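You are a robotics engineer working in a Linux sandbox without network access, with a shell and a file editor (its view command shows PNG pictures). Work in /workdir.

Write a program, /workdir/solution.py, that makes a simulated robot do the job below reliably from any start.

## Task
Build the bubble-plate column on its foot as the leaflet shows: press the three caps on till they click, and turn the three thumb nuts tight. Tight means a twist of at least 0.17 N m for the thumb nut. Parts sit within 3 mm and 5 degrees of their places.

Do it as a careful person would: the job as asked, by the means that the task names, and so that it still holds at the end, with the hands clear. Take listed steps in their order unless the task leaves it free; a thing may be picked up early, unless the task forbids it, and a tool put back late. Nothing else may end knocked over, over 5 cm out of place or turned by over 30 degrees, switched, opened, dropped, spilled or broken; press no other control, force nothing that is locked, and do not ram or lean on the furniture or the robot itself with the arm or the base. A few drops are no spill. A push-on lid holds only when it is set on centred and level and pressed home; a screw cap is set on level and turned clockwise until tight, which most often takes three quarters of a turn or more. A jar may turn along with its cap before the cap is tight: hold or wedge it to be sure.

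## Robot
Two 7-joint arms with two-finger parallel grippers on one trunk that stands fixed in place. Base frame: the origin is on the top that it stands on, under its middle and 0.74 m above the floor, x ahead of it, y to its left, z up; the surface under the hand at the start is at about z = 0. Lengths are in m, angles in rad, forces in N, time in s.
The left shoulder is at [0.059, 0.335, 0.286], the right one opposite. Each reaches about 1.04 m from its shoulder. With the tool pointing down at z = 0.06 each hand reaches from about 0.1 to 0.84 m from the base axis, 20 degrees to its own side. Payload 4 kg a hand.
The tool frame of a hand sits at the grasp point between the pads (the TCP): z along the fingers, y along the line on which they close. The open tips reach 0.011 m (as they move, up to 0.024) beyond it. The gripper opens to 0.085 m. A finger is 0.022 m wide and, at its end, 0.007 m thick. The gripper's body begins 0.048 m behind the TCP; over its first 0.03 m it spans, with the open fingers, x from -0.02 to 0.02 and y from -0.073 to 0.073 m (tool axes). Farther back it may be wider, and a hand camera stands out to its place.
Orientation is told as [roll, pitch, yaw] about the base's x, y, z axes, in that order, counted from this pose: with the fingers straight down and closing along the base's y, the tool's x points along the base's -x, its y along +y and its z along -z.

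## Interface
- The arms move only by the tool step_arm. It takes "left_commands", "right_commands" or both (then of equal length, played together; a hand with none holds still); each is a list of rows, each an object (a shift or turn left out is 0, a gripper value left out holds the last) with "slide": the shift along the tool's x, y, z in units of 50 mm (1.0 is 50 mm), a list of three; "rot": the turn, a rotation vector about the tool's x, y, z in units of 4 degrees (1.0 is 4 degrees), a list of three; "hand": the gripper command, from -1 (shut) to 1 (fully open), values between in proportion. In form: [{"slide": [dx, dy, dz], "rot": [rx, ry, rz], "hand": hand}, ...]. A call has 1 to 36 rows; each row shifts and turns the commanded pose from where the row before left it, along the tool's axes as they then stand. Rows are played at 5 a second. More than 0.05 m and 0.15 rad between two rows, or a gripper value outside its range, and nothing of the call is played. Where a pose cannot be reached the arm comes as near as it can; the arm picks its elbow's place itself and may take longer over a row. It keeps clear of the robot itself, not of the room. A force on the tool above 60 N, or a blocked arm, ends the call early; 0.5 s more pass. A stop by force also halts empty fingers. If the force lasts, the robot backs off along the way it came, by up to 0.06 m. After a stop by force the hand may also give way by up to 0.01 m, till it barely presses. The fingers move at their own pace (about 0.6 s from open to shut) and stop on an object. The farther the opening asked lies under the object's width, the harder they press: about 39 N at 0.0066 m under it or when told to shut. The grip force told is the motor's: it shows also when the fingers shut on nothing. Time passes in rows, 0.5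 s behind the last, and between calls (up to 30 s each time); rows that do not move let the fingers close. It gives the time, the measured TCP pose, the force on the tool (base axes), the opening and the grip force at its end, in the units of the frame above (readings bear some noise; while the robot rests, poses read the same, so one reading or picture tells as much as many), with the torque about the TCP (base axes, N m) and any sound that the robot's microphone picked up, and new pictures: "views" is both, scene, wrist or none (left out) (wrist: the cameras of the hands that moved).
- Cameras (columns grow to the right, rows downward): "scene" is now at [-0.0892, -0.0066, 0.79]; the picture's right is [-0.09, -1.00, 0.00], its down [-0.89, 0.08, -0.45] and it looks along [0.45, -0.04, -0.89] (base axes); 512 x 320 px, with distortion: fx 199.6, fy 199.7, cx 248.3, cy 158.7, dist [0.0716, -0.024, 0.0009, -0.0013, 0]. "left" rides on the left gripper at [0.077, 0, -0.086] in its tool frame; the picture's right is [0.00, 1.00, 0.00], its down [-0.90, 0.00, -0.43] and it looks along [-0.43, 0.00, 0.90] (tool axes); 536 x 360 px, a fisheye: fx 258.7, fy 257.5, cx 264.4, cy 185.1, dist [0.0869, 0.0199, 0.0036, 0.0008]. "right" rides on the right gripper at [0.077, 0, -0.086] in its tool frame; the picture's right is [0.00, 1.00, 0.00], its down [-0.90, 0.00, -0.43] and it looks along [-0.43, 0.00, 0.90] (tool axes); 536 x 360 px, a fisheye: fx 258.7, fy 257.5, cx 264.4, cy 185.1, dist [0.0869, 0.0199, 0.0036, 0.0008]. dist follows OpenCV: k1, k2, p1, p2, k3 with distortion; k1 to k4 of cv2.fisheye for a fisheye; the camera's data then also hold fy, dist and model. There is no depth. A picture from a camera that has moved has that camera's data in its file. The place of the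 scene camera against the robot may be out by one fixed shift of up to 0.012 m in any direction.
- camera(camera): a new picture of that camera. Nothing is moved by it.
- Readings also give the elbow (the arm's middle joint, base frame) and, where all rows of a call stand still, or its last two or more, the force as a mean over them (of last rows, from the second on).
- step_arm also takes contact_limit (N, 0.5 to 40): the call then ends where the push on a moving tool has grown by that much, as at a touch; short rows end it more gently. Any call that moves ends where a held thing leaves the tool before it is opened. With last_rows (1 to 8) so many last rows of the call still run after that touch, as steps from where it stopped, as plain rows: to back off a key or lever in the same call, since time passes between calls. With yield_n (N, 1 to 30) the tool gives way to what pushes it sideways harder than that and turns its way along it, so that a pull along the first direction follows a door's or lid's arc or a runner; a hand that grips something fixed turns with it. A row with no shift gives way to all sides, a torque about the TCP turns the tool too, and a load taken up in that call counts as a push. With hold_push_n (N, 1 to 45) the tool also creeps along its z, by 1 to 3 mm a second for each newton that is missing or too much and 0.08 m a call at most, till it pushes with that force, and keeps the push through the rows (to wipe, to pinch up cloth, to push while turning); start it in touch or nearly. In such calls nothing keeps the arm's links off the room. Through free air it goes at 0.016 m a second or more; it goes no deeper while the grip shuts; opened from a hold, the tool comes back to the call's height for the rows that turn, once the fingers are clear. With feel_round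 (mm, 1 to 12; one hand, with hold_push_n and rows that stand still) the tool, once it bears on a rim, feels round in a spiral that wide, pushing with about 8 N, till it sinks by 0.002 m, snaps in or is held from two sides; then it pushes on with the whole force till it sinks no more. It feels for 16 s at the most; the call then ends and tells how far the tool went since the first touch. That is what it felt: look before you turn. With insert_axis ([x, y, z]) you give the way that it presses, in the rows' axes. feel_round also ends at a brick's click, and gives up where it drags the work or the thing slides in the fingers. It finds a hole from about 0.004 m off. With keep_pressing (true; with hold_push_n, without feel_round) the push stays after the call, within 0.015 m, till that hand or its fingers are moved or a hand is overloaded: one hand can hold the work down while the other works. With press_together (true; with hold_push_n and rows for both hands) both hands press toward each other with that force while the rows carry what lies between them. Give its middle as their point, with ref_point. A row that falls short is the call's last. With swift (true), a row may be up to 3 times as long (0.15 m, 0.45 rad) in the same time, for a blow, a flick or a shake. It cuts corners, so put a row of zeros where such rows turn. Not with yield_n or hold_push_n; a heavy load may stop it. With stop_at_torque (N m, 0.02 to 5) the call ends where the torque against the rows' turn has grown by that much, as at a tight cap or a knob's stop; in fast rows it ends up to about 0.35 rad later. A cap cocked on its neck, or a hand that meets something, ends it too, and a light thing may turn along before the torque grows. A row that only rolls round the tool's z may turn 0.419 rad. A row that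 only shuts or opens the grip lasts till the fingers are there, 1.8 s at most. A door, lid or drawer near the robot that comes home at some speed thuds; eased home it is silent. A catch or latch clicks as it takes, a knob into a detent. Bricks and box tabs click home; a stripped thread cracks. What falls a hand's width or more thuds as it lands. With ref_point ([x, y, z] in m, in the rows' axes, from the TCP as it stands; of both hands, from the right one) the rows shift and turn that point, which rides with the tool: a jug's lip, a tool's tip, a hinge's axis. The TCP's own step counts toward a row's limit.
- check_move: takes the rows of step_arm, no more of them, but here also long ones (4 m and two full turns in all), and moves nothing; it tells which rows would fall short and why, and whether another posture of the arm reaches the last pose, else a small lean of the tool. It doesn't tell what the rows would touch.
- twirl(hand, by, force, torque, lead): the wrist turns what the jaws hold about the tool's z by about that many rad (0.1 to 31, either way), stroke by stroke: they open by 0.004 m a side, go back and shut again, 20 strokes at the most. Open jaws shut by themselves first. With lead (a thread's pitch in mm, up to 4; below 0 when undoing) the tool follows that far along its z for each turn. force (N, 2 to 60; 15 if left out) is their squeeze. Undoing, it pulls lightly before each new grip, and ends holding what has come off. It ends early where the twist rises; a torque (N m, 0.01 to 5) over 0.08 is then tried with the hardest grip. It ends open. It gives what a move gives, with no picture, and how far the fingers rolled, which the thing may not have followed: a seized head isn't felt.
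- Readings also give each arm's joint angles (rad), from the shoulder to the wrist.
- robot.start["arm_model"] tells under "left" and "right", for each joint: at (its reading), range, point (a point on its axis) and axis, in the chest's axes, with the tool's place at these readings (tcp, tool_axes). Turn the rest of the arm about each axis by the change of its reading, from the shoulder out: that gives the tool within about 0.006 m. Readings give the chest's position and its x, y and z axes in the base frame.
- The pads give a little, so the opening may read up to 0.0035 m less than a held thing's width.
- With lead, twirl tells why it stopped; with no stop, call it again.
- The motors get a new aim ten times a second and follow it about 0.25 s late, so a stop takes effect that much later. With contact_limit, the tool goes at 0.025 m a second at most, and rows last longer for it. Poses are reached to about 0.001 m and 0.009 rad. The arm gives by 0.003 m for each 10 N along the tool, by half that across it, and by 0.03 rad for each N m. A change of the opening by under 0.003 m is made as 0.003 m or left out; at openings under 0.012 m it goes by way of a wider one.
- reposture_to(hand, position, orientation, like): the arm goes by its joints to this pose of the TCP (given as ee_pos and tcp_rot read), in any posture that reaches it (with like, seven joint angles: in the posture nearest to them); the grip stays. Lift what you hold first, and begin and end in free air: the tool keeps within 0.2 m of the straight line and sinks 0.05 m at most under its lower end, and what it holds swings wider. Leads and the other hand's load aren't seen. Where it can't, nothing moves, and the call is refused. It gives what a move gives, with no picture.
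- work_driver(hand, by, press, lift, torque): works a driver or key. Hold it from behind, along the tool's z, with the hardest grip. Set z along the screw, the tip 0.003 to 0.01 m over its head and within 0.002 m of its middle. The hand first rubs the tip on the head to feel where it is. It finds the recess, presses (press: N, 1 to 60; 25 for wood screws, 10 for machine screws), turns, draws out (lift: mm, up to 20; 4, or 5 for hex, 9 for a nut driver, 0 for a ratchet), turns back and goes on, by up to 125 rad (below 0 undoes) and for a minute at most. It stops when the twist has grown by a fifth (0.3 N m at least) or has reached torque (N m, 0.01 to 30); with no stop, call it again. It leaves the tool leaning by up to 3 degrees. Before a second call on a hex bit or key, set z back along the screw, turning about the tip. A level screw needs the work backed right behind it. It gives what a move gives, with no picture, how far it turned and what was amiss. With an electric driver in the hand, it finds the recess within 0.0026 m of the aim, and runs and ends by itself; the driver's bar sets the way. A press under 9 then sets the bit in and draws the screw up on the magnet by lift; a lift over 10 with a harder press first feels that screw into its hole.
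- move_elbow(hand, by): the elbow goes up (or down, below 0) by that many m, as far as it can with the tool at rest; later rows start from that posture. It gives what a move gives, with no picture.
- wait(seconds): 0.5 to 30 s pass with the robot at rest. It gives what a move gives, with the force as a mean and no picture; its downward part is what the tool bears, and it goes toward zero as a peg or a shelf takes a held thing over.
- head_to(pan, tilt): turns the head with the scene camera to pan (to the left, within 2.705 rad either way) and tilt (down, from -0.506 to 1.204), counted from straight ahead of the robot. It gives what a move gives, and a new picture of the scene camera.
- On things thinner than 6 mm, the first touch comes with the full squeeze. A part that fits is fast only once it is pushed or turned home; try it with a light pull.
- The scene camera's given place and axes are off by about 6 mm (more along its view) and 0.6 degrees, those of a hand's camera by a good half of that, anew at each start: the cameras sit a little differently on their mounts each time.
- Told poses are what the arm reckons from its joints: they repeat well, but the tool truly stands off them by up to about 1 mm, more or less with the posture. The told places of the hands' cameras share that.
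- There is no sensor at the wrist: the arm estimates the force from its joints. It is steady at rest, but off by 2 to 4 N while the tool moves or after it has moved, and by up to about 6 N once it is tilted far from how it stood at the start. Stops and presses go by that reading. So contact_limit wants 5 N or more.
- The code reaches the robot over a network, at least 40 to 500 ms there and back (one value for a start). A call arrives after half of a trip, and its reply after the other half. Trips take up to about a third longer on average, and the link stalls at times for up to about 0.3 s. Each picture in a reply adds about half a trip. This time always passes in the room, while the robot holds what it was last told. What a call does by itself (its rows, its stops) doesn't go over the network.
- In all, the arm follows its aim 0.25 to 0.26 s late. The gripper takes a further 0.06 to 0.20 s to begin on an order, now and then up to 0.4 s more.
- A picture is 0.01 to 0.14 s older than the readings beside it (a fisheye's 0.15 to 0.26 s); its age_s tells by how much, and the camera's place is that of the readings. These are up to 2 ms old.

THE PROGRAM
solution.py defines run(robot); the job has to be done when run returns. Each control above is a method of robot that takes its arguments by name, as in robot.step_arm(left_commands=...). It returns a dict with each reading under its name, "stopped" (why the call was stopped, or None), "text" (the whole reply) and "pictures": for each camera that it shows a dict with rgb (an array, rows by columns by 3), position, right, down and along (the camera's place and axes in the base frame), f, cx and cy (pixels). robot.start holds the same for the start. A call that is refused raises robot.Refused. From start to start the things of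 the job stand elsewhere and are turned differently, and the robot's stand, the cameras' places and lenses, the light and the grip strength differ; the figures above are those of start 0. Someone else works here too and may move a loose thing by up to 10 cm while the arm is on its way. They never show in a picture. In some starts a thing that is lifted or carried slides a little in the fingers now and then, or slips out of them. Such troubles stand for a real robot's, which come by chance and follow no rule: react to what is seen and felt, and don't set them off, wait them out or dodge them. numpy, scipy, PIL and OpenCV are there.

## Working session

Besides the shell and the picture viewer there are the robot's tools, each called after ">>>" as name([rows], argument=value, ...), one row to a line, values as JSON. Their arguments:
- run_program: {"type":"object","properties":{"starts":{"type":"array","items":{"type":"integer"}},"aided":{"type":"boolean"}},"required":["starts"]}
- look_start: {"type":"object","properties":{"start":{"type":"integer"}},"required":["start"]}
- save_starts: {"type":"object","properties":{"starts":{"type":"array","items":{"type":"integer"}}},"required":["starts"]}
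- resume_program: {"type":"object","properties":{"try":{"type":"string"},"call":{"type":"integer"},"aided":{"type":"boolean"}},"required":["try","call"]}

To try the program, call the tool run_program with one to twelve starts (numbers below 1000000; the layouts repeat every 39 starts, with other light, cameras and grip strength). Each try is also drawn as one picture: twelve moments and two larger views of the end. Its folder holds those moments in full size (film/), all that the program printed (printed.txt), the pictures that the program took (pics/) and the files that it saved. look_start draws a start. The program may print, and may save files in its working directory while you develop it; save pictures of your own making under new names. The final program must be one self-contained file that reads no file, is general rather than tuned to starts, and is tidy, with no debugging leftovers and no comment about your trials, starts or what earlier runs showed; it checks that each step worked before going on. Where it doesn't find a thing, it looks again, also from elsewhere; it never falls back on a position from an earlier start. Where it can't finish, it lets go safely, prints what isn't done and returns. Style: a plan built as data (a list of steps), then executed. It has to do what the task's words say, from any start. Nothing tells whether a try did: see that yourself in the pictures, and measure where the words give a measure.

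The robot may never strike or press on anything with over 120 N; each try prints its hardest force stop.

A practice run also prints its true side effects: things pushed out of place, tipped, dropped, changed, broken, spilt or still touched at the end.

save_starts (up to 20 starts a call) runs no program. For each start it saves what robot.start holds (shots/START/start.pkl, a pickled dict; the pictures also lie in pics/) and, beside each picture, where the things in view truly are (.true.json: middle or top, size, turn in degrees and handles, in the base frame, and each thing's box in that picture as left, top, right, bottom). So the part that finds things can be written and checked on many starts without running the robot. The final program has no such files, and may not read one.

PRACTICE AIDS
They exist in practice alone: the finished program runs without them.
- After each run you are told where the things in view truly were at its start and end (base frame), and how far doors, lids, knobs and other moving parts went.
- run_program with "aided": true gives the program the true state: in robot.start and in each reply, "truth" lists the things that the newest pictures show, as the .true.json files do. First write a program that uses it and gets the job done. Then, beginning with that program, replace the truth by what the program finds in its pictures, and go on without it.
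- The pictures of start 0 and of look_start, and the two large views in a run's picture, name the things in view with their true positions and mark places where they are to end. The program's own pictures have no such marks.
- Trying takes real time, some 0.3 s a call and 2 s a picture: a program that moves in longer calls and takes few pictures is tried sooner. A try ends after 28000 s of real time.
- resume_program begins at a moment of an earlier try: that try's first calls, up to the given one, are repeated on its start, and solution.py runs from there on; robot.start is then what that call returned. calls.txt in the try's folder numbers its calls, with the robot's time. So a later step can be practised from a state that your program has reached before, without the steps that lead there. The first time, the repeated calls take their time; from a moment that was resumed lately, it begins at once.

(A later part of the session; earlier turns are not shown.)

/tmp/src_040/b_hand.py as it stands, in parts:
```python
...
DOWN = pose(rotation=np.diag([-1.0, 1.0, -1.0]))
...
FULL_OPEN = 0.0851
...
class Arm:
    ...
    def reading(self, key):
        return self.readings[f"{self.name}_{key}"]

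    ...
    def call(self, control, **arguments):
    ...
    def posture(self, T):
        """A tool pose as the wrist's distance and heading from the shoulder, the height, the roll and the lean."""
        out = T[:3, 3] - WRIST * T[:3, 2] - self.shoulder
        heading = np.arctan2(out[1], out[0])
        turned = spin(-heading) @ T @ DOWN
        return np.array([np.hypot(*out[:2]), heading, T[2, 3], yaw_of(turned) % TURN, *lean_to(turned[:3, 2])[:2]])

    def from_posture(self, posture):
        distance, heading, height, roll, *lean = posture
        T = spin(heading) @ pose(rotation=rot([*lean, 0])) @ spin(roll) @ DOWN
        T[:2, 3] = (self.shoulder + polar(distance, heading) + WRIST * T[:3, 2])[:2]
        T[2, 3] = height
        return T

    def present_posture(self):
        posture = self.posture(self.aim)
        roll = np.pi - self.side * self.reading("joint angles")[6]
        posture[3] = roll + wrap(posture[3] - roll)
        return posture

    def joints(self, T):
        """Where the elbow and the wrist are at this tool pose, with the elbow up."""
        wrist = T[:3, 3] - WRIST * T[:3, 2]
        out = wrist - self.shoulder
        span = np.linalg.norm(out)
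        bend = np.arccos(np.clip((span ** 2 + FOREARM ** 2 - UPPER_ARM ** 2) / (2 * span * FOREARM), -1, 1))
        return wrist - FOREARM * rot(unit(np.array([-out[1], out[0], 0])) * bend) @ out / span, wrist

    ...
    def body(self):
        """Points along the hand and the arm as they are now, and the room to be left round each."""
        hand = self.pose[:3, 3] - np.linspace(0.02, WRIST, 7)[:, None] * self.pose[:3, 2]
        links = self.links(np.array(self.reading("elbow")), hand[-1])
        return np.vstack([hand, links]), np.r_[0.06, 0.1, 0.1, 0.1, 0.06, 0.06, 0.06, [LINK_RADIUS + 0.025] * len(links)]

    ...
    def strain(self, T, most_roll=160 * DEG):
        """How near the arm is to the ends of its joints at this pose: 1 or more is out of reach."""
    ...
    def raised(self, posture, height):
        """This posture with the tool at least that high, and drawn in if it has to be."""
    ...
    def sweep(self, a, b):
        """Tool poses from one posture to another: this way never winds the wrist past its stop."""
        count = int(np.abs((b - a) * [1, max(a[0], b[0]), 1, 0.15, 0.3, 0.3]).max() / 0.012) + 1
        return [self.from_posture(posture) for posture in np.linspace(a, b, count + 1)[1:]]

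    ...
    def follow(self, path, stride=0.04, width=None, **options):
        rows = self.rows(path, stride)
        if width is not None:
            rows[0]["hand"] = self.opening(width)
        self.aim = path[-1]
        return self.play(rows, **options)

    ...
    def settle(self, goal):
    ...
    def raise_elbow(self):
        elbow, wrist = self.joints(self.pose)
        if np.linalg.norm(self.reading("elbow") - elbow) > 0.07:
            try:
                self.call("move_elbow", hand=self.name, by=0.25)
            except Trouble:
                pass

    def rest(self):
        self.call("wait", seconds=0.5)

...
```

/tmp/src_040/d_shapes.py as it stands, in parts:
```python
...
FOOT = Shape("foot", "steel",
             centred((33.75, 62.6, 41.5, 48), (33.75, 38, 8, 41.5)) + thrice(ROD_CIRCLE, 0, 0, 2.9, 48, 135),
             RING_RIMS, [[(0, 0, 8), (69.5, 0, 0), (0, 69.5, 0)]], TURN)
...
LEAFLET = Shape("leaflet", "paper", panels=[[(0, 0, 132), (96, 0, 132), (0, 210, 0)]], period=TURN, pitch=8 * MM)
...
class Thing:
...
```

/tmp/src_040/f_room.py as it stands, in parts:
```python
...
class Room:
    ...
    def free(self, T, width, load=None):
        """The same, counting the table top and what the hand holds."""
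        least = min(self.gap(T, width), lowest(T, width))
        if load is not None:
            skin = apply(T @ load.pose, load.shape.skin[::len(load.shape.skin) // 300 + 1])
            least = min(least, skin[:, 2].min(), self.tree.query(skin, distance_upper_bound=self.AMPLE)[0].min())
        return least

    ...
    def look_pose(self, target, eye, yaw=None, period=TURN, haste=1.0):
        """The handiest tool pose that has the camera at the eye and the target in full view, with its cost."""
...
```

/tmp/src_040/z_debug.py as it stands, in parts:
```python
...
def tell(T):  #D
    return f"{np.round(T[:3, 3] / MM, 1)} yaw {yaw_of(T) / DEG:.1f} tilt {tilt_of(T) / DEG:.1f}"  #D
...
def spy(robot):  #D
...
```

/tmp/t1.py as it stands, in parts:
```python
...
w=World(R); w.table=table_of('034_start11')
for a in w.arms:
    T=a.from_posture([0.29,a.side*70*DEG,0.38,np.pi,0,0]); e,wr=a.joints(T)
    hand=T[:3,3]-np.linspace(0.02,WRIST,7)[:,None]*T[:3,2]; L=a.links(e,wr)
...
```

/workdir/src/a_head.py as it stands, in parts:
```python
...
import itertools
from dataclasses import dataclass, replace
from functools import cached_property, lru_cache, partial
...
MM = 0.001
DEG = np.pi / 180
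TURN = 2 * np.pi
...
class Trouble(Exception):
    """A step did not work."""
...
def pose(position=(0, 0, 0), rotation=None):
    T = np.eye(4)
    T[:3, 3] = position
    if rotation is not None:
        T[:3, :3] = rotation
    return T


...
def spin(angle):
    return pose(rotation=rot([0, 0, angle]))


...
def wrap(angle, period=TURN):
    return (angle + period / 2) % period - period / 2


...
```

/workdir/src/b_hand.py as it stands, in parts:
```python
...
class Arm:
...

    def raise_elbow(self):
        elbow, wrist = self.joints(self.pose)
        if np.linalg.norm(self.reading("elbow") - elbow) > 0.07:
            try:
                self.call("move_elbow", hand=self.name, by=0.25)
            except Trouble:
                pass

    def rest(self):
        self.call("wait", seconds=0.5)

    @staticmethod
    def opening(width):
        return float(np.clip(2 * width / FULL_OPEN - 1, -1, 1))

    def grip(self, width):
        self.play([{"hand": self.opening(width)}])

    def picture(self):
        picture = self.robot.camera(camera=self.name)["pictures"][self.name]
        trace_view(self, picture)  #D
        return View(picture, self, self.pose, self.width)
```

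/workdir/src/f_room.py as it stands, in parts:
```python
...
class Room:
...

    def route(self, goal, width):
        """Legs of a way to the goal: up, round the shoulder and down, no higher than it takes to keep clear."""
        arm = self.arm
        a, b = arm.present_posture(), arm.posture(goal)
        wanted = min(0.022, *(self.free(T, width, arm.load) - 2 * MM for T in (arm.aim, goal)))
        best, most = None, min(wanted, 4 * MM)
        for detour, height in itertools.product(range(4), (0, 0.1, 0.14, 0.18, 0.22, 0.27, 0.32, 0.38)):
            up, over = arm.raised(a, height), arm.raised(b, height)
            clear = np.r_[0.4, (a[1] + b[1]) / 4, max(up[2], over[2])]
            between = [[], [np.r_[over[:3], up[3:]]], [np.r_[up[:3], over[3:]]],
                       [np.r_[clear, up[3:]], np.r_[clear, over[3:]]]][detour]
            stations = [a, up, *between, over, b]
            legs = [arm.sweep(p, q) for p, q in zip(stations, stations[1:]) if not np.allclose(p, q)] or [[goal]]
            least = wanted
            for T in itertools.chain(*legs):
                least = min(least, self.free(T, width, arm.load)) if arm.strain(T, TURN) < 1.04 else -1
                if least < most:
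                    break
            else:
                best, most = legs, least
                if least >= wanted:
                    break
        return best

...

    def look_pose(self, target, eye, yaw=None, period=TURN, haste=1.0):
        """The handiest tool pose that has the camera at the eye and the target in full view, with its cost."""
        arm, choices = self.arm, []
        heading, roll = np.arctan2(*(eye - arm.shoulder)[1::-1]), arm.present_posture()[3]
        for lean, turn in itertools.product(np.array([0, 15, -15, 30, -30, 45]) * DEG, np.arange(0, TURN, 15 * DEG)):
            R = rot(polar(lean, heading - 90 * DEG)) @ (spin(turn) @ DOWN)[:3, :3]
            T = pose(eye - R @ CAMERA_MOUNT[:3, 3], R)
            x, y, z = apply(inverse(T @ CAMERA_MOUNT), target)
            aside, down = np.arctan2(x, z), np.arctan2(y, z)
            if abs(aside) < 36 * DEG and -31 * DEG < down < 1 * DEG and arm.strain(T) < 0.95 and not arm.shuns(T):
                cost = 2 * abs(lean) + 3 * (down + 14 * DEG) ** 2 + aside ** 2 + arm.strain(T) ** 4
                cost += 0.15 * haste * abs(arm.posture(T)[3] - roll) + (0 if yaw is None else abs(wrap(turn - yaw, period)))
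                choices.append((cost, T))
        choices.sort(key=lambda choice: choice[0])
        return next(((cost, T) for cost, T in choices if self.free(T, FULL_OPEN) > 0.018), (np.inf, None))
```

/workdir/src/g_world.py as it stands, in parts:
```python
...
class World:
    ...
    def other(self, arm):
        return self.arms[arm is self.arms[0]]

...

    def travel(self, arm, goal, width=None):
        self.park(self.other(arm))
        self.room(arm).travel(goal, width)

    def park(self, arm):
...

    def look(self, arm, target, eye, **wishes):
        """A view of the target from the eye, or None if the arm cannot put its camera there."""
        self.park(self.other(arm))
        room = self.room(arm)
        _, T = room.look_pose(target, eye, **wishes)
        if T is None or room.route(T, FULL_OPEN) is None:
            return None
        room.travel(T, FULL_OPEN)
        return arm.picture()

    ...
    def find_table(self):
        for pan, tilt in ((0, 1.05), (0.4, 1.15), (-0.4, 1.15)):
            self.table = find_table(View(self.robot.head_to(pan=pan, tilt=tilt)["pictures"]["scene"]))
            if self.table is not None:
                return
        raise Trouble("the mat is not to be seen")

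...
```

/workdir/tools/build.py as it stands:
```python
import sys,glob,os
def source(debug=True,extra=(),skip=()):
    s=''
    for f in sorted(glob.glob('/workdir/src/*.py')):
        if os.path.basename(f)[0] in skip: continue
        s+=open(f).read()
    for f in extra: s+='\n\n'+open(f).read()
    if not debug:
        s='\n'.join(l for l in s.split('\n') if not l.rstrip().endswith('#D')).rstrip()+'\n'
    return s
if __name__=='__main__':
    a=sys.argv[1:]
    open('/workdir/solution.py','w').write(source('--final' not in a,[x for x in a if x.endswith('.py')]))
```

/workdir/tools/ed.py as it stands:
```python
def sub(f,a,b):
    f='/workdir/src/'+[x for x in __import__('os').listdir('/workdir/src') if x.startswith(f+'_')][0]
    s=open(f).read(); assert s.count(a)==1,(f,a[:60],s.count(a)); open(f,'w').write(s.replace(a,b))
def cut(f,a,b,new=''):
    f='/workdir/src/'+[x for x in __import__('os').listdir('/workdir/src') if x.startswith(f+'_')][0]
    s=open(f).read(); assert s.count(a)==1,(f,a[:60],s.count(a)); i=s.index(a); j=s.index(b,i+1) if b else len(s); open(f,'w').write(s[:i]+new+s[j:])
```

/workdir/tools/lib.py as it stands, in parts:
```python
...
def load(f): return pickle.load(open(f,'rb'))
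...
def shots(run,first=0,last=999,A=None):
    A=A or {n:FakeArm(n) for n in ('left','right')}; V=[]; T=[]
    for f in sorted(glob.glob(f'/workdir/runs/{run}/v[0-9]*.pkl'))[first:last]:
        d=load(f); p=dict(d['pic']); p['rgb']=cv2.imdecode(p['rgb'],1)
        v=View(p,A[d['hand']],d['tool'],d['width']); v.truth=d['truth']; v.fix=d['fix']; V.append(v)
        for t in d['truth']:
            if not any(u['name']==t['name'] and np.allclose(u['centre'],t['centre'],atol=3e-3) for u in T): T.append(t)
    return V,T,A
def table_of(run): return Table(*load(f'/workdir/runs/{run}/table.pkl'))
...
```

```bash
cd /workdir; cp -r src /tmp/src_045; python3 - <<'EOF'
import sys; sys.path.insert(0,'tools')
from ed import *
cut('b','    def raise_elbow(self):','    def rest(self):','''    def raise_elbow(self):
        elbow, _ = self.joints(self.pose)
        if np.linalg.norm(self.reading("elbow") - elbow) > 0.07 or abs(self.reading("joint angles")[2]) > 0.7:
            try:
                self.call("move_elbow", hand=self.name, by=0.25)
            except Trouble:
                pass

    @property
    def folded(self):
        """Whether the shoulder has flipped over, which happens near an upright upper arm and cuts its reach short."""
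        return abs(self.reading("joint angles")[2]) > np.pi / 2

    def unfold(self):
        angles = np.array(self.reading("joint angles"))
        angles[:3] = wrap(angles[0] + np.pi), -angles[1], wrap(angles[2] + np.pi)
        self.call("reposture_to", hand=self.name, position=list(self.reading("ee_pos")),
                  orientation=list(self.reading("tcp_rot")), like=angles.tolist())
        self.rest()
        self.aim = self.pose

''')
cut('f','    def route(self, goal, width):','    def look_pose(','''    def detours(self, a, b):
        """Postures to pass between two others, the plainest first: up, round the shoulder and down."""
        arm = self.arm
        for detour, height in itertools.product(range(6), (0, 0.1, 0.14, 0.18, 0.22, 0.27, 0.32, 0.38)):
            up, over = arm.raised(a, height), arm.raised(b, height)
            top = max(up[2], over[2])
            clear = np.r_[0.4, (a[1] + b[1]) / 4, top]
            between = [[], [np.r_[over[:3], up[3:]]], [np.r_[up[:3], over[3:]]],
                       [np.r_[clear, up[3:]], np.r_[clear, over[3:]]],
                       *([np.r_[near, heading, top, end[3], 0, 0] for heading, end in ((up[1] / 2, up), (over[1] / 2, over))]
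                         for near in (0.36, 0.31))]
            yield [up, *between[detour], over]
        chance = np.random.default_rng(0)
        for height in chance.uniform(0.15, 0.38, 120):
            turns = sorted(chance.uniform(a[1], b[1], 2), key=lambda heading: abs(heading - a[1]))
            between = [np.r_[chance.uniform(0.28, 0.55), heading, height, roll, 0, 0]
                       for heading, roll in zip(turns, chance.choice([a[3], b[3], np.pi], 2))]
            yield [arm.raised(a, height), *between, arm.raised(b, height)]

    def route(self, goal, width):
        """Legs of a way to the goal that keeps clear of things, or None."""
        arm = self.arm
        a, b = arm.present_posture(), arm.posture(goal)
        wanted = min(0.022, *(self.free(T, width, arm.load) - 2 * MM for T in (arm.aim, goal)))
        best, most = None, min(wanted, 4 * MM)
        for number, between in enumerate(self.detours(a, b)):
            stations = [a, *between, b]
            legs = [arm.sweep(p, q) for p, q in zip(stations, stations[1:]) if not np.allclose(p, q)] or [[goal]]
            least = wanted
            for T in itertools.chain(*legs):
                least = min(least, self.free(T, width, arm.load)) if arm.strain(T, TURN) < 1.04 else -1
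                if least < most:
                    break
            else:
                best, most = legs, least
            if best and (most >= wanted or number > 30):
                break
        return best

    def travel(self, goal, width=None):
        arm = self.arm
        legs = self.route(goal, max(arm.width, width or 0))
        if legs is None:
            raise Trouble(f"there is no clear way for the {arm.name} arm")
        arm.parked = False
        arm.raise_elbow()
        for leg in legs:
            stopped = arm.follow(leg, 0.025 if arm.load else 0.04, width)
            if stopped:
                raise Trouble(f"the {arm.name} arm was {stopped}")
            arm.raise_elbow()
        arm.settle(goal)

''')
cut('g','    def travel(self, arm, goal, width=None):','    def look(self','''    def make_way(self, arm):
        self.park(self.other(arm))
        if arm.folded:
            arm.raise_elbow()
        if arm.folded:
            self.park(arm)

    def travel(self, arm, goal, width=None):
        self.make_way(arm)
        self.room(arm).travel(goal, width)

    def park(self, arm):
        """Takes the arm out to its own side, as far as the wall allows."""
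        if arm.parked:
            return
        room = self.room(arm, other=self.other(arm).body())
        places = [arm.from_posture([distance, arm.side * heading * DEG, 0.36, np.pi, 0, 0])
                  for heading in range(70, -40, -10) for distance in (0.4, 0.3)]
        room.travel(next((T for T in places if room.free(T, FULL_OPEN) > 0.02), places[-1]))
        if arm.folded:
            arm.unfold()
        arm.parked, arm.berth = True, arm.body()

''')
sub('g','''        self.park(self.other(arm))
        room = self.room(arm)
        _, T''','''        self.make_way(arm)
        room = self.room(arm)
        _, T''')
EOF
sed -i 's/\[0.29,a.side\*70\*DEG,0.38/[0.4,a.side*70*DEG,0.36/' /tmp/t1.py
cat > /tmp/r74.py <<'EOF'
import sys; sys.path.insert(0,'/tmp')
from t1 import *
w.table=table_of('045_start74'); w.column=[Thing(FOOT,pose([0.19,0.15,0]))]; w.fixtures[1]=Thing(LEAFLET,pose([0.501,0.2046,0])@spin(-1.5*DEG))
a=w.arms[1]; room=w.room(a)
V,T,A=shots('045_start74',37,38); a.aim=V[0].tool; a.readings['right_joint angles']=[1.3,.8,-.1,1.3,0,.8,.5]
p=a.present_posture(); print(p, room.free(a.aim,FULL_OPEN), a.strain(a.aim))
goal=a.from_posture([0.4,-70*DEG,0.36,np.pi,0,0]); b=a.posture(goal)
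t0=time.time(); r=room.route(goal,FULL_OPEN); print('route',r and [np.round(a.posture(l[-1]),2) for l in r], time.time()-t0)
ok=[]
for n,bt in enumerate(room.detours(p,b)):
    st_=[p,*bt,b]
    path=sum([a.sweep(x,y) for x,y in zip(st_,st_[1:]) if not np.allclose(x,y)],[])
    F=min(room.free(T,FULL_OPEN) for T in path); s=max(a.strain(T,TURN) for T in path)
    if F>0.004 and s<1.04: ok.append((n,round(F,3)))
print(ok,time.time()-t0)
EOF
python3 /tmp/r74.py
```

```text
[ 0.5817  1.3095  0.1038  3.6681  0.0126 -0.264 ] 0.03 0.5557729065456869
route [array([0.36, 0.65, 0.36, 3.67, 0.  , 0.  ]), array([ 0.36, -0.61,  0.36,  3.14,  0.  ,  0.  ]), array([ 0.4 , -1.22,  0.36,  3.14,  0.  ,  0.  ])] 1.9743750095367432Traceback (most recent call last):
  File "/tmp/r74.py", line 10, in <module>
    for n,bt in enumerate(room.detours(p,b)):
                ~~~~~~~~~^^^^^^^^^^^^^^^^^^^
  File "/tmp/sol_8912.py", line 1104, in detours
    turns = sorted(chance.uniform(a[1], b[1], 2), key=lambda heading: abs(heading - a[1]))
                   ~~~~~~~~~~~~~~^^^^^^^^^^^^^^^
  File "numpy/random/_generator.pyx", line 1098, in numpy.random._generator.Generator.uniform
  File "numpy/random/_common.pyx", line 635, in numpy.random._common.cont
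  File "numpy/random/_common.pyx", line 433, in numpy.random._common.check_constraint
ValueError: high - low < 0
```

```bash
cd /workdir; python3 - <<'EOF'
import sys; sys.path.insert(0,'tools')
from ed import *
cut('f','    def detours(self, a, b):','    def route(','''    def detours(self, a, b):
        """Postures to pass between two others, the plainest first: up, round the shoulder and down."""
        arm = self.arm
        for detour, height in itertools.product(range(4), (0, 0.1, 0.14, 0.18, 0.22, 0.27, 0.32, 0.38)):
            up, over = arm.raised(a, height), arm.raised(b, height)
            clear = np.r_[0.4, (a[1] + b[1]) / 4, max(up[2], over[2])]
            between = [[], [np.r_[over[:3], up[3:]]], [np.r_[up[:3], over[3:]]],
                       [np.r_[clear, up[3:]], np.r_[clear, over[3:]]]]
            yield [up, *between[detour], over]
        chance = np.random.default_rng(0)
        for height in chance.uniform(0.15, 0.38, 150):
            headings = a[1] + np.sort(chance.random(2)) * (b[1] - a[1])
            between = [np.r_[chance.uniform(0.28, 0.48), heading, height, roll, 0, 0]
                       for heading, roll in zip(headings, chance.choice([a[3], b[3], np.pi], 2))]
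            yield [arm.raised(a, height), *between, arm.raised(b, height)]

''')
sub('f','''        for number, between in enumerate(self.detours(a, b)):''','''        for between in self.detours(a, b):''')
sub('f','''                best, most = legs, least
            if best and (most >= wanted or number > 30):
                break
''','''                best, most = legs, least + 2 * MM
                if most >= wanted:
                    break
''')
EOF
python3 /tmp/r74.py
```

```text
[ 0.5817  1.3095  0.1038  3.6681  0.0126 -0.264 ] 0.03 0.5557729065456869
route [array([ 0.58,  1.31,  0.15,  3.67,  0.01, -0.26]), array([0.46, 0.63, 0.15, 3.14, 0.  , 0.  ]), array([0.38, 0.53, 0.15, 3.14, 0.  , 0.  ]), array([ 0.4 , -1.22,  0.36,  3.14,  0.  ,  0.  ])] 2.5262603759765625
[(32, 0.01), (35, 0.03), (36, 0.01), (38, 0.008), (39, 0.01), (41, 0.01), (42, 0.01), (44, 0.01), (46, 0.01), (50, 0.02), (51, 0.008), (52, 0.023), (54, 0.01), (55, 0.01), (58, 0.01), (59, 0.01), (60, 0.01), (64, 0.029), (65, 0.01), (66, 0.01), (67, 0.023), (68, 0.011), (70, 0.01), (72, 0.01), (73, 0.022), (74, 0.01), (75, 0.02), (76, 0.015), (77, 0.01), (81, 0.01), (82, 0.01), (83, 0.03), (86, 0.02), (87, 0.03), (88, 0.01), (89, 0.01), (90, 0.029), (91, 0.022), (93, 0.03), (96, 0.024), (98, 0.023), (100, 0.017), (102, 0.01), (105, 0.01), (106, 0.011), (110, 0.01), (112, 0.01), (113, 0.011), (114, 0.01), (115, 0.01), (116, 0.014), (117, 0.01), (119, 0.01), (120, 0.019), (122, 0.01), (123, 0.01), (124, 0.025), (125, 0.01), (126, 0.006), (128, 0.03), (129, 0.01), (131, 0.008), (133, 0.03), (134, 0.01), (135, 0.01), (136, 0.028), (138, 0.012), (139, 0.01), (140, 0.014), (142, 0.01), (143, 0.013), (144, 0.01), (146, 0.01), (148, 0.008), (149, 0.03), (150, 0.01), (152, 0.019), (154, 0.01), (155, 0.01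), (156, 0.019), (157, 0.03), (158, 0.01), (159, 0.03), (160, 0.017), (163, 0.01), (164, 0.01), (167, 0.014), (169, 0.01), (170, 0.01), (173, 0.01), (175, 0.005), (177, 0.01), (180, 0.014), (181, 0.01)] 29.003967761993408
```

```bash
cd /workdir; cat > /tmp/x1.py <<'EOF'
def run(robot):
    world = World(spy(robot))
    world.find_table()
    for arm in world.arms:
        world.park(arm)
    for arm in world.arms:
        print(arm.name, arm.reading("joint angles"))
        arm.unfold()
        print("flipped", arm.reading("joint angles"), arm.folded, tell(arm.pose @ DOWN))
        arm.parked = False
        T = arm.from_posture([0.4, arm.side * 0.5, 0.3, 2.0, 0, 0])
        world.room(arm).travel(T)
        print("moved", arm.reading("joint angles"), arm.folded)
        world.travel(arm, arm.from_posture([0.45, -arm.side * 0.5, 0.3, 4.0, 0, 0]))
        print("after", arm.reading("joint angles"), arm.folded)
        world.park(arm)
EOF
python3 tools/build.py /tmp/x1.py
```

```text
(no output)
```

>>> run_program(starts=[70], aided=true)

```text
start 70: the program crashed; ended at 22 s after 10 calls; force stops 0; side effects: none; picture: runs/046_start70/film.png
truly, at the start (base frame, m): bubble plate middle [0.451, 0.135, 0.024], turned 28.0 degrees; overflow pipe middle [0.438, -0.009, 0.024], turned -72.0 degrees; sight glass middle [0.219, -0.217, 0.035], turned -105.0 degrees; red gasket middle [0.248, -0.378, 0.005], turned -150.0 degrees; brass flange middle [0.408, -0.221, 0.018], turned -65.0 degrees; bubble cap middle [0.494, 0.019, 0.011], turned -61.0 degrees; bubble cap middle [0.322, 0.246, 0.011], turned 80.0 degrees; bubble cap middle [0.312, 0.072, 0.011], turned -83.0 degrees; thumb nut middle [0.344, -0.421, 0.008], turned -116.0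 degrees; thumb nut middle [0.486, -0.374, 0.008], turned -82.0 degrees; thumb nut middle [0.477, -0.431, 0.008], turned -148.0 degrees; leaflet middle [0.657, -0.058, 0.133], turned -88.0 degrees; plate rest middle [0.4, 0.142, 0.009], turned -101.0 degrees; peg block middle [0.38, 0.27, 0.015], turned -90.0 degrees
truly, at the end (base frame, m): bubble plate middle [0.451, 0.135, 0.024], turned 28.0 degrees; overflow pipe middle [0.438, -0.009, 0.024], turned -72.0 degrees; sight glass middle [0.219, -0.217, 0.035], turned -105.0 degrees; red gasket middle [0.248, -0.378, 0.005], turned -150.0 degrees; brass flange middle [0.408, -0.221, 0.018], turned -65.0 degrees; bubble cap middle [0.494, 0.019, 0.011], turned -61.0 degrees; bubble cap middle [0.322, 0.246, 0.011], turned 80.0 degrees; bubble cap middle [0.312, 0.072, 0.011], turned -83.0 degrees; thumb nut middle [0.344, -0.421, 0.008], turned -116.0 degrees; thumb nut middle [0.486, -0.374, 0.008], turned -82.0 degrees; thumb nut middle [0.477, -0.431, 0.008], turned -148.0 degrees
left [-0.62, 0.248, 0.801, 1.464, -0.175, 1.508, 0.199]
Traceback (most recent call last):
  File "solution.py", line 2126, in run
    arm.unfold()
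    ~~~~~~~~~~^^
  File "solution.py", line 383, in unfold
    self.call("reposture_to", hand=self.name, position=list(self.reading("ee_pos")),
    ~~~~~~~~~^^^^^^^^^^^^^^^^^^^^^^^^^^^^^^^^^^^^^^^^^^^^^^^^^^^^^^^^^^^^^^^^^^^^^^^
  File "solution.py", line 207, in call
    raise Trouble(f"{control} was refused: {refusal}") from None
<run_path>.Trouble: reposture_to was refused: it found no way there; nothing moved
```

```bash
cd /workdir; cat runs/046_start70/log.txt | cut -c1-200; cat > /tmp/x1.py <<'EOF'
def run(robot):
    world = World(spy(robot))
    world.find_table()
    for arm in world.arms:
        world.park(arm)
    for arm in world.arms:
      for d in (0.4, 0.35, 0.32, 0.29):
        arm.parked = False
        world.room(arm).travel(arm.from_posture([d, arm.side * 70 * DEG, 0.36, np.pi, 0, 0]))
        arm.call("move_elbow", hand=arm.name, by=0.25)
        for k in range(2):
          print(arm.name, d, arm.reading("joint angles"))
          try:
            arm.unfold()
            print("   flipped", arm.reading("joint angles"), arm.folded, tell(arm.pose @ DOWN))
          except Trouble as t:
            print("   ", t); break
      world.park(arm)
EOF
python3 tools/build.py /tmp/x1.py
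```

```text
      [10] step_arm l=36 p [205.8 703.9 361.6] yaw -113.4 tilt 0.2 F [0.4, -0.5, -0.8] w 0.0853 q [-0.6  0.2  0.8  1.5 -0.2  1.5  0.2]  
      [11] step_arm l=1 p [197.2 706.1 361.2] yaw -110.2 tilt 0.2 F [0.7, -1.0, -0.3] w 0.0853 q [-0.6  0.2  0.8  1.5 -0.2  1.5  0.2]  
      [12] move_elbow hand=left by=0.25 p [197.1 706.2 361.1] yaw -110.2 tilt 0.3 F [1.0, -1.2, -0.1] w 0.0853 q [-0.6  0.2  0.8  1.5 -0.2  1.5  0.2]  
      [15] move_elbow hand=right by=0.25 p [ 426.8 -459.   308.5] yaw 0.0 tilt 0.1 F [-0.5, 0.4, 0.0] w 0.0853 q [ 0.3  0.2  0.9  1.6 -0.2  1.3 -2.6]  
      [19] step_arm r=18 p [ 197.  -705.7  360.2] yaw 110.2 tilt 0.2 F [-0.2, 0.3, 1.8] w 0.0853 q [-0.7  0.2  0.7  1.5 -0.2  1.5  0.2]  
      [20] move_elbow hand=right by=0.25 p [ 197.1 -705.5  360.4] yaw 110.1 tilt 0.2 F [-0.2, 0.1, 2.0] w 0.0853 q [-0.7  0.2  0.7  1.5 -0.2  1.5  0.2]  
```

>>> run_program(starts=[70], aided=true)

```text
start 70: the program ran to its end; ended at 78 s after 61 calls; force stops 0; side effects: none; picture: runs/047_start70/film.png
truly, at the start (base frame, m): bubble plate middle [0.451, 0.135, 0.024], turned 28.0 degrees; overflow pipe middle [0.438, -0.009, 0.024], turned -72.0 degrees; sight glass middle [0.219, -0.217, 0.035], turned -105.0 degrees; red gasket middle [0.248, -0.378, 0.005], turned -150.0 degrees; brass flange middle [0.408, -0.221, 0.018], turned -65.0 degrees; bubble cap middle [0.494, 0.019, 0.011], turned -61.0 degrees; bubble cap middle [0.322, 0.246, 0.011], turned 80.0 degrees; bubble cap middle [0.312, 0.072, 0.011], turned -83.0 degrees; thumb nut middle [0.344, -0.421, 0.008], turned -116.0 degrees; thumb nut middle [0.486, -0.374, 0.008], turned -82.0 degrees; thumb nut middle [0.477, -0.431, 0.008], turned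 -148.0 degrees; leaflet middle [0.657, -0.058, 0.133], turned -88.0 degrees; plate rest middle [0.4, 0.142, 0.009], turned -101.0 degrees; peg block middle [0.38, 0.27, 0.015], turned -90.0 degrees
truly, at the end (base frame, m): bubble plate middle [0.451, 0.135, 0.024], turned 28.0 degrees; overflow pipe middle [0.438, -0.009, 0.024], turned -72.0 degrees; sight glass middle [0.219, -0.217, 0.035], turned -105.0 degrees; red gasket middle [0.248, -0.378, 0.005], turned -150.0 degrees; brass flange middle [0.408, -0.221, 0.018], turned -65.0 degrees; bubble cap middle [0.494, 0.019, 0.011], turned -61.0 degrees; bubble cap middle [0.322, 0.246, 0.011], turned 80.0 degrees; bubble cap middle [0.312, 0.072, 0.011], turned -83.0 degrees; thumb nut middle [0.344, -0.421, 0.008], turned -116.0 degrees; thumb nut middle [0.486, -0.374, 0.008], turned -82.0 degrees; thumb nut middle [0.477, -0.431, 0.008], turned -148.0 degrees
left 0.4 [-0.62, 0.248, 0.801, 1.464, -0.175, 1.508, 0.199]
    reposture_to was refused: it found no way there; nothing moved
left 0.35 [-0.527, 0.098, 0.787, 1.609, -0.07, 1.464, 0.099]
    reposture_to was refused: it found no way there; nothing moved
left 0.32 [-0.482, 0.002, 0.757, 1.684, -0.002, 1.456, 0.019]
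    reposture_to was refused: it found no way there; nothing moved
left 0.29 [-0.45, -0.093, 0.709, 1.754, 0.061, 1.459, -0.07]
    reposture_to was refused: it found no way there; nothing moved
right 0.4 [-0.677, 0.236, 0.721, 1.468, -0.157, 1.499, 0.171]
    reposture_to was refused: it found no way there; nothing moved
right 0.35 [-0.599, 0.093, 0.705, 1.611, -0.063, 1.464, 0.084]
    reposture_to was refused: it found no way there; nothing moved
right 0.32 [-0.557, 0.0, 0.675, 1.689, 0.002, 1.45, 0.009]
    reposture_to was refused: it found no way there; nothing moved
right 0.29 [-0.531, -0.089, 0.634, 1.759, 0.054, 1.452, -0.068]
    reposture_to was refused: it found no way there; nothing moved
```

```bash
cd /workdir; cat > /tmp/x1.py <<'EOF'
def run(robot):
    world = World(spy(robot))
    world.find_table()
    arm = world.arms[1]
    print(arm.reading("joint angles"))
    for d in (0.4, 0.32):
        room = world.room(arm, other=world.other(arm).body())
        room.travel(arm.from_posture([d, arm.side * 70 * DEG, 0.36, np.pi, 0, 0]))
        print(arm.name, d, arm.reading("joint angles"))
        if not arm.folded: break
        try:
            arm.unfold()
            print("   flipped", arm.reading("joint angles"), arm.folded, tell(arm.pose @ DOWN))
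        except Trouble as t:
            print("   ", t)
            for like in (None, [-0.68, 0.24, 0.72, 1.47, -0.16, 1.5, 0.17]):
              try:
                arm.call("reposture_to", hand=arm.name, position=list(arm.reading("ee_pos")), orientation=list(arm.reading("tcp_rot")), **({"like": like} if like else {}))
                print("   like", like, arm.reading("joint angles"))
              except Trouble as t:
                print("   ", like, t)
EOF
python3 tools/build.py /tmp/x1.py
```

```text
(no output)
```

>>> resume_program(try="045_start70", call=934, aided=true)

```text
start 70: the program ran to its end; ended at 2060 s after 14 calls; force stops 0; side effects: column nut0 is still touched; picture: runs/048_start70/film.png
truly, at the start (base frame, m): bubble plate middle [0.451, 0.135, 0.024], turned 28.0 degrees; overflow pipe middle [0.438, -0.009, 0.024], turned -72.0 degrees; sight glass middle [0.219, -0.217, 0.035], turned -105.0 degrees; red gasket middle [0.248, -0.378, 0.005], turned -150.0 degrees; brass flange middle [0.408, -0.221, 0.018], turned -65.0 degrees; bubble cap middle [0.494, 0.019, 0.011], turned -61.0 degrees; bubble cap middle [0.322, 0.246, 0.011], turned 80.0 degrees; bubble cap middle [0.312, 0.072, 0.011], turned -83.0 degrees; thumb nut middle [0.344, -0.421, 0.008], turned -116.0 degrees; thumb nut middle [0.486, -0.374, 0.008], turned -82.0 degrees; thumb nut middle [0.477, -0.431, 0.008], turned -148.0 degrees; leaflet middle [0.657, -0.058, 0.133], turned -88.0 degrees; plate rest middle [0.4, 0.142, 0.009], turned -101.0 degrees; peg block middle [0.38, 0.27, 0.015], turned -90.0 degrees
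truly, at the end (base frame, m): bubble plate middle [0.34, -0.05, 0.057], turned 30.0 degrees; overflow pipe middle [0.341, -0.05, 0.057], turned -176.0 degrees; sight glass middle [0.341, -0.05, 0.086], turned -31.0 degrees; red gasket middle [0.341, -0.049, 0.119], turned 6.0 degrees; brass flange middle [0.34, -0.05, 0.142], turned 29.0 degrees; bubble cap middle [0.32, -0.05, 0.062], turned -64.0 degrees; bubble cap middle [0.351, -0.068, 0.062], turned 120.0 degrees; bubble cap middle [0.351, -0.032, 0.062], turned -48.0 degrees; thumb nut middle [0.168, -0.632, 0.339], turned -134.0 degrees; thumb nut middle [0.394, -0.05, 0.137], turned 108.0 degrees; thumb nut middle [0.477, -0.431, 0.008], turned -148.0 degrees
[1.991, -0.101, 2.302, 2.098, 0.093, 0.976, -0.644]
right 0.4 [1.443, -0.225, 2.604, 1.468, 0.117, 1.482, -0.063]
    reposture_to was refused: it found no way there; nothing moved
   like None [1.354, -0.239, 2.48, 1.471, 0.148, 1.485, -0.096]
    [-0.68, 0.24, 0.72, 1.47, -0.16, 1.5, 0.17] reposture_to was refused: it found no way there; nothing moved
right 0.32 [1.187, -0.003, 2.477, 1.689, 0.005, 1.452, 0.066]
   flipped [0.248, -0.047, 1.454, 1.696, 0.049, 1.454, -0.024] False [ 168.5 -631.6  359.7] yaw 110.0 tilt 0.2
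```

```bash
cd /workdir; cat > /tmp/x1.py <<'EOF'
def run(robot):
    world = World(spy(robot))
    world.find_table()
    arm = world.arms[1]
    print(arm.reading("joint angles"))
    room = world.room(arm, other=world.other(arm).body())
    room.travel(arm.from_posture([0.32, arm.side * 70 * DEG, 0.36, np.pi, 0, 0]))
    print(arm.name, arm.reading("joint angles"))
    for k in range(3):
        q = np.array(arm.reading("joint angles"))
        q[:3] = q[0] - q[2], 0, 0
        try:
            arm.call("reposture_to", hand=arm.name, position=list(arm.reading("ee_pos")), orientation=list(arm.reading("tcp_rot")), like=q.tolist())
            print("   like", q, arm.reading("joint angles"), tell(arm.pose @ DOWN))
        except Trouble as t:
            print("   ", q, t)
    arm.aim = arm.pose
    room.travel(arm.from_posture([0.4, arm.side * 70 * DEG, 0.36, np.pi, 0, 0]))
    print(arm.name, arm.reading("joint angles"))
    room.travel(arm.from_posture([0.4, -0.3, 0.25, 2, 0, 0]))
    print(arm.name, arm.reading("joint angles"))
EOF
python3 tools/build.py /tmp/x1.py
```

```text
(no output)
```

>>> resume_program(try="045_start70", call=934, aided=true)

```text
start 70: the program ran to its end; ended at 2070 s after 15 calls; force stops 0; side effects: column nut0 is still touched; picture: runs/049_start70/film.png
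truly, at the start (base frame, m): bubble plate middle [0.451, 0.135, 0.024], turned 28.0 degrees; overflow pipe middle [0.438, -0.009, 0.024], turned -72.0 degrees; sight glass middle [0.219, -0.217, 0.035], turned -105.0 degrees; red gasket middle [0.248, -0.378, 0.005], turned -150.0 degrees; brass flange middle [0.408, -0.221, 0.018], turned -65.0 degrees; bubble cap middle [0.494, 0.019, 0.011], turned -61.0 degrees; bubble cap middle [0.322, 0.246, 0.011], turned 80.0 degrees; bubble cap middle [0.312, 0.072, 0.011], turned -83.0 degrees; thumb nut middle [0.344, -0.421, 0.008], turned -116.0 degrees; thumb nut middle [0.486, -0.374, 0.008], turned -82.0 degrees; thumb nut middle [0.477, -0.431, 0.008], turned -148.0 degrees; leaflet middle [0.657, -0.058, 0.133], turned -88.0 degrees; plate rest middle [0.4, 0.142, 0.009], turned -101.0 degrees; peg block middle [0.38, 0.27, 0.015], turned -90.0 degrees
truly, at the end (base frame, m): bubble plate middle [0.34, -0.05, 0.057], turned 30.0 degrees; sight glass middle [0.341, -0.05, 0.086], turned -31.0 degrees; brass flange middle [0.34, -0.05, 0.142], turned 29.0 degrees; bubble cap middle [0.351, -0.068, 0.062], turned 120.0 degrees; thumb nut middle [0.442, -0.45, 0.23], turned -146.0 degrees; thumb nut middle [0.394, -0.05, 0.137], turned 108.0 degrees; thumb nut middle [0.477, -0.431, 0.008], turned -148.0 degrees
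[1.991, -0.101, 2.302, 2.098, 0.093, 0.976, -0.644]
right [1.3, -0.003, 2.597, 1.686, 0.002, 1.452, 0.077]
   like [-1.297  0.     0.     1.686  0.002  1.452  0.077] [0.134, -0.019, 1.374, 1.695, 0.017, 1.456, 0.017] [ 168.3 -631.6  359.6] yaw 110.1 tilt 0.2
   like [-1.24   0.     0.     1.695  0.017  1.456  0.017] [-0.049, -0.003, 1.201, 1.691, 0.003, 1.457, 0.03] [ 168.4 -631.4  359.6] yaw 110.1 tilt 0.4
   like [-1.25   0.     0.     1.691  0.003  1.457  0.03 ] [0.195, -0.024, 1.428, 1.695, 0.024, 1.457, 0.012] [ 168.3 -631.3  359.7] yaw 110.2 tilt 0.4
right [-0.483, 0.279, 1.002, 1.475, -0.23, 1.515, 0.257]
right [0.077, 0.29, 0.497, 1.735, -0.15, 1.157, -0.979]
```

```bash
cd /workdir; python3 - <<'EOF'
import sys; sys.path.insert(0,'tools')
from ed import *
cut('b','    def raise_elbow(self):','    def rest(self):','''    def raise_elbow(self):
        elbow, _ = self.joints(self.pose)
        if np.linalg.norm(self.reading("elbow") - elbow) > 0.07:
            with suppress(Trouble):
                self.call("move_elbow", hand=self.name, by=0.25)

    @property
    def folded(self):
        """Whether the shoulder has flipped over, which can happen at an upright upper arm and cuts the reach short."""
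        return abs(self.reading("joint angles")[2]) > np.pi / 2

    def unfold(self):
        """With the upper arm upright, turns the shoulder back while the tool stays where it is."""
        for _ in range(3):
            first, _, third, *others = self.reading("joint angles")
            if self.folded:
                with suppress(Trouble):
                    self.call("reposture_to", hand=self.name, position=self.reading("ee_pos"),
                              orientation=self.reading("tcp_rot"), like=[first - third, 0, 0, *others])
        self.aim = self.pose

''')
sub('a','from dataclasses','from contextlib import suppress\nfrom dataclasses')
cut('g','    def make_way(self, arm):','    def look(self','''    def make_way(self, arm):
        self.park(self.other(arm))
        if arm.folded:
            arm.raise_elbow()
        if arm.folded:
            self.park(arm)

    def travel(self, arm, goal, width=None):
        self.make_way(arm)
        self.room(arm).travel(goal, width)

    def park(self, arm):
        """Takes the arm out to its own side, as far as the wall allows."""
        def go_aside(*distances):
            room = self.room(arm, other=self.other(arm).body())
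            places = [arm.from_posture([distance, arm.side * heading * DEG, 0.36, np.pi, 0, 0])
                      for heading in range(70, -40, -10) for distance in distances]
            room.travel(next((T for T in places if room.free(T, FULL_OPEN) > 0.02), places[-1]))

        if arm.folded:
            go_aside(0.32)
            arm.unfold()
        if not arm.parked:
            go_aside(0.4, 0.3)
            arm.parked, arm.berth = True, arm.body()

''')
EOF
python3 - <<'EOF'
import pickle
s=pickle.load(open('/workdir/shots/11/start.pkl','rb')); print(type(s['left_ee_pos']), type(s['left_joint angles']))
EOF
python3 tools/build.py
```

```text
<class 'list'> <class 'list'>
```

>>> run_program(starts=[70,74,75,76,77], aided=true)

```text
start 70: the program ran to its end; ended at 4572 s after 2485 calls; force stops 0; side effects: none; picture: runs/050_start70/film.png
truly, at the start (base frame, m): bubble plate middle [0.451, 0.135, 0.024], turned 28.0 degrees; overflow pipe middle [0.438, -0.009, 0.024], turned -72.0 degrees; sight glass middle [0.219, -0.217, 0.035], turned -105.0 degrees; red gasket middle [0.248, -0.378, 0.005], turned -150.0 degrees; brass flange middle [0.408, -0.221, 0.018], turned -65.0 degrees; bubble cap middle [0.494, 0.019, 0.011], turned -61.0 degrees; bubble cap middle [0.322, 0.246, 0.011], turned 80.0 degrees; bubble cap middle [0.312, 0.072, 0.011], turned -83.0 degrees; thumb nut middle [0.344, -0.421, 0.008], turned -116.0 degrees; thumb nut middle [0.486, -0.374, 0.008], turned -82.0 degrees; thumb nut middle [0.477, -0.431, 0.008], turned -148.0 degrees; leaflet middle [0.657, -0.058, 0.133], turned -88.0 degrees; plate rest middle [0.4, 0.142, 0.009], turned -101.0 degrees; peg block middle [0.38, 0.27, 0.015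], turned -90.0 degrees
truly, at the end (base frame, m): bubble plate middle [0.34, -0.051, 0.057], turned 30.0 degrees; overflow pipe middle [0.34, -0.05, 0.057], turned -95.0 degrees; sight glass middle [0.34, -0.05, 0.086], turned -46.0 degrees; brass flange middle [0.341, -0.05, 0.141], turned -90.0 degrees; bubble cap middle [0.319, -0.05, 0.062], turned -61.0 degrees; bubble cap middle [0.35, -0.068, 0.062], turned 104.0 degrees; bubble cap middle [0.35, -0.033, 0.062], turned -120.0 degrees; thumb nut middle [0.313, -0.097, 0.135], turned -87.0 degrees; thumb nut middle [0.394, -0.05, 0.135], turned -42.0 degrees; thumb nut middle [0.313, -0.003, 0.135], turned -124.0 degrees
set nut 2 on its rod: the nut is no longer in its place
The column is built: all three caps clicked and all three nuts are tight.

start 74: the program ran to its end; ended at 4748 s after 2522 calls; force stops 0; side effects: none; picture: runs/050_start74/film.png
truly, at the start (base frame, m): bubble plate middle [0.297, 0.29, 0.027], turned 161.0 degrees; overflow pipe middle [0.142, 0.391, 0.024], turned -74.0 degrees; sight glass middle [0.389, -0.1, 0.035], turned -132.0 degrees; red gasket middle [0.048, -0.179, 0.005], turned 132.0 degrees; brass flange middle [0.221, -0.015, 0.018], turned 98.0 degrees; bubble cap middle [0.292, 0.431, 0.011], turned -138.0 degrees; bubble cap middle [0.186, 0.295, 0.011], turned 152.0 degrees; bubble cap middle [0.144, 0.488, 0.011], turned -128.0 degrees; thumb nut middle [0.337, 0.143, 0.008], turned -151.0 degrees; thumb nut middle [0.067, 0.056, 0.008], turned 130.0 degrees; thumb nut middle [0.267, -0.145, 0.008], turned 159.0 degrees; leaflet middle [0.504, 0.207, 0.133], turned -91.0 degrees; plate rest middle [0.301, 0.321, 0.009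], turned -89.0 degrees; peg block middle [0.23, 0.47, 0.015], turned -90.0 degrees
truly, at the end (base frame, m): bubble plate middle [0.19, 0.15, 0.057], turned 150.0 degrees; overflow pipe middle [0.19, 0.15, 0.057], turned -58.0 degrees; sight glass middle [0.19, 0.151, 0.085], turned -124.0 degrees; brass flange middle [0.19, 0.151, 0.141], turned 150.0 degrees; bubble cap middle [0.2, 0.168, 0.062], turned -144.0 degrees; bubble cap middle [0.2, 0.133, 0.062], turned 32.0 degrees; bubble cap middle [0.169, 0.15, 0.062], turned -28.0 degrees; thumb nut middle [0.244, 0.15, 0.135], turned 73.0 degrees; thumb nut middle [0.163, 0.197, 0.135], turned 135.0 degrees; thumb nut middle [0.163, 0.103, 0.135], turned 177.0 degrees; label feeder middle [0.246, -0.865, 0.038], turned -90.0 degrees; yellow box middle [0.095, -0.895, 0.012], turned -85.0 degrees; peg block middle [0.23, 0.47, 0.015], turned -90.0 degrees; copper cup middle [0.015, -0.895, 0.021], turned -90.0 degrees; blue box middle [0.2, -0.995, 0.016], turned -2.0 degrees
stand the glass on the plate: the glass is no longer in its place
The column is built: all three caps clicked and all three nuts are tight.

start 75: the program ran to its end; ended at 3163 s after 1595 calls; force stops 0; side effects: none; picture: runs/050_start75/film.png
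truly, at the start (base frame, m): bubble plate middle [0.331, 0.084, 0.026], turned -80.0 degrees; overflow pipe middle [0.28, 0.239, 0.024], turned 115.0 degrees; sight glass middle [0.175, 0.046, 0.035], turned 24.0 degrees; red gasket middle [0.056, -0.126, 0.005], turned 89.0 degrees; brass flange middle [0.366, -0.245, 0.018], turned -31.0 degrees; bubble cap middle [0.439, 0.139, 0.011], turned 168.0 degrees; bubble cap middle [0.331, 0.356, 0.011], turned -158.0 degrees; bubble cap middle [0.212, 0.234, 0.011], turned 178.0 degrees; thumb nut middle [0.514, -0.401, 0.008], turned 94.0 degrees; thumb nut middle [0.192, -0.152, 0.008], turned 47.0 degrees; thumb nut middle [0.244, -0.339, 0.008], turned 58.0 degrees; leaflet middle [0.589, -0.038, 0.133], turned -91.0 degrees; plate rest middle [0.352, 0.128, 0.009], turned -70.0 degrees; peg block middle [0.33, 0.27, 0.015], turned -90.0 degrees
truly, at the end (base frame, m): bubble plate middle [0.29, -0.05, 0.057], turned 30.0 degrees; sight glass middle [0.29, -0.049, 0.085], turned 33.0 degrees; brass flange middle [0.29, -0.051, 0.141], turned -90.0 degrees; thumb nut middle [0.263, -0.097, 0.135], turned 162.0 degrees; thumb nut middle [0.344, -0.05, 0.135], turned 44.0 degrees; thumb nut middle [0.263, -0.003, 0.135], turned -85.0 degrees
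set cap 1 on its riser: the left arm was stopped in row 10 (left hand): the held thing left the tool; the commanded pose is now the measured one
set cap 2 on its riser: the cap is no longer in its place
The column is built: all three caps clicked and all three nuts are tight.

start 76: the program ran to its end; ended at 2784 s after 1486 calls; force stops 0; side effects: none; picture: runs/050_start76/film.png
truly, at the start (base frame, m): bubble plate middle [0.393, 0.257, 0.021], turned -5.0 degrees; overflow pipe middle [0.437, 0.41, 0.024], turned 118.0 degrees; sight glass middle [0.341, -0.026, 0.035], turned 1.0 degrees; red gasket middle [0.208, 0.022, 0.005], turned 57.0 degrees; brass flange middle [0.326, -0.266, 0.018], turned -97.0 degrees; bubble cap middle [0.437, -0.029, 0.011], turned -4.0 degrees; bubble cap middle [0.101, 0.104, 0.011], turned 151.0 degrees; bubble cap middle [0.25, 0.207, 0.011], turned 107.0 degrees; thumb nut middle [0.585, -0.17, 0.008], turned 139.0 degrees; thumb nut middle [0.271, -0.085, 0.008], turned -20.0 degrees; thumb nut middle [0.453, -0.287, 0.008], turned 107.0 degrees; leaflet middle [0.646, 0.096, 0.133], turned -88.0 degrees; plate rest middle [0.424, 0.328, 0.009], turned -88.0 degrees; peg block middle [0.38, 0.42, 0.015], turned -90.0 degrees
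truly, at the end (base frame, m): bubble plate middle [0.34, 0.1, 0.057], turned 30.0 degrees; overflow pipe middle [0.341, 0.1, 0.057], turned 115.0 degrees; sight glass middle [0.341, 0.1, 0.085], turned 121.0 degrees; brass flange middle [0.34, 0.1, 0.141], turned 30.0 degrees; bubble cap middle [0.32, 0.1, 0.062], turned 61.0 degrees; bubble cap middle [0.351, 0.083, 0.062], turned 128.0 degrees; bubble cap middle [0.35, 0.118, 0.062], turned -144.0 degrees; thumb nut middle [0.394, 0.1, 0.135], turned 27.0 degrees; thumb nut middle [0.313, 0.053, 0.135], turned 95.0 degrees; thumb nut middle [0.313, 0.147, 0.135], turned -162.0 degrees; copper cup middle [0.165, -0.945, 0.021], turned -90.0 degrees; yellow box middle [0.245, -0.945, 0.012], turned -85.0 degrees; label feeder middle [0.396, -0.915, 0.038], turned -90.0 degrees
lay the gasket on the glass: the gasket is no longer in its place
set nut 1 on its rod: the left arm was stopped in row 8 (left hand): the held thing left the tool; the commanded pose is now the measured one
The column is built: all three caps clicked and all three nuts are tight.

start 77: the program ran to its end; ended at 2867 s after 1340 calls; force stops 0; side effects: none; picture: runs/050_start77/film.png
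truly, at the start (base frame, m): bubble plate middle [0.177, 0.09, 0.014], turned -135.0 degrees; overflow pipe middle [0.403, 0.332, 0.024], turned 29.0 degrees; sight glass middle [0.222, -0.087, 0.035], turned 59.0 degrees; red gasket middle [0.156, -0.221, 0.005], turned -118.0 degrees; brass flange middle [0.409, -0.067, 0.018], turned -98.0 degrees; bubble cap middle [0.333, 0.513, 0.011], turned -25.0 degrees; bubble cap middle [0.161, 0.248, 0.011], turned 155.0 degrees; bubble cap middle [0.412, 0.107, 0.011], turned 84.0 degrees; thumb nut middle [0.414, -0.22, 0.008], turned 60.0 degrees; thumb nut middle [0.325, -0.169, 0.008], turned -113.0 degrees; thumb nut middle [0.342, -0.23, 0.008], turned -18.0 degrees; leaflet middle [0.599, 0.113, 0.133], turned -89.0 degrees; plate rest middle [0.35, 0.28, 0.009], turned -90.0 degrees
truly, at the end (base frame, m): bubble plate middle [0.29, 0.1, 0.057], turned 150.0 degrees; overflow pipe middle [0.29, 0.1, 0.057], turned 69.0 degrees; sight glass middle [0.291, 0.1, 0.085], turned 42.0 degrees; brass flange middle [0.29, 0.101, 0.141], turned -90.0 degrees; bubble cap middle [0.3, 0.083, 0.062], turned -84.0 degrees; bubble cap middle [0.27, 0.1, 0.062], turned 47.0 degrees; bubble cap middle [0.3, 0.118, 0.062], turned -164.0 degrees; thumb nut middle [0.263, 0.053, 0.135], turned -59.0 degrees; thumb nut middle [0.344, 0.1, 0.135], turned -114.0 degrees; thumb nut middle [0.263, 0.147, 0.135], turned 109.0 degrees; label feeder middle [0.346, -0.915, 0.038], turned -90.0 degrees; yellow box middle [0.195, -0.945, 0.012], turned -85.0 degrees; copper cup middle [0.115, -0.945, 0.021], turned -90.0 degrees
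slide the plate down the rods: the fingers did not close on the plate
The column is built: all three caps clicked and all three nuts are tight.
```

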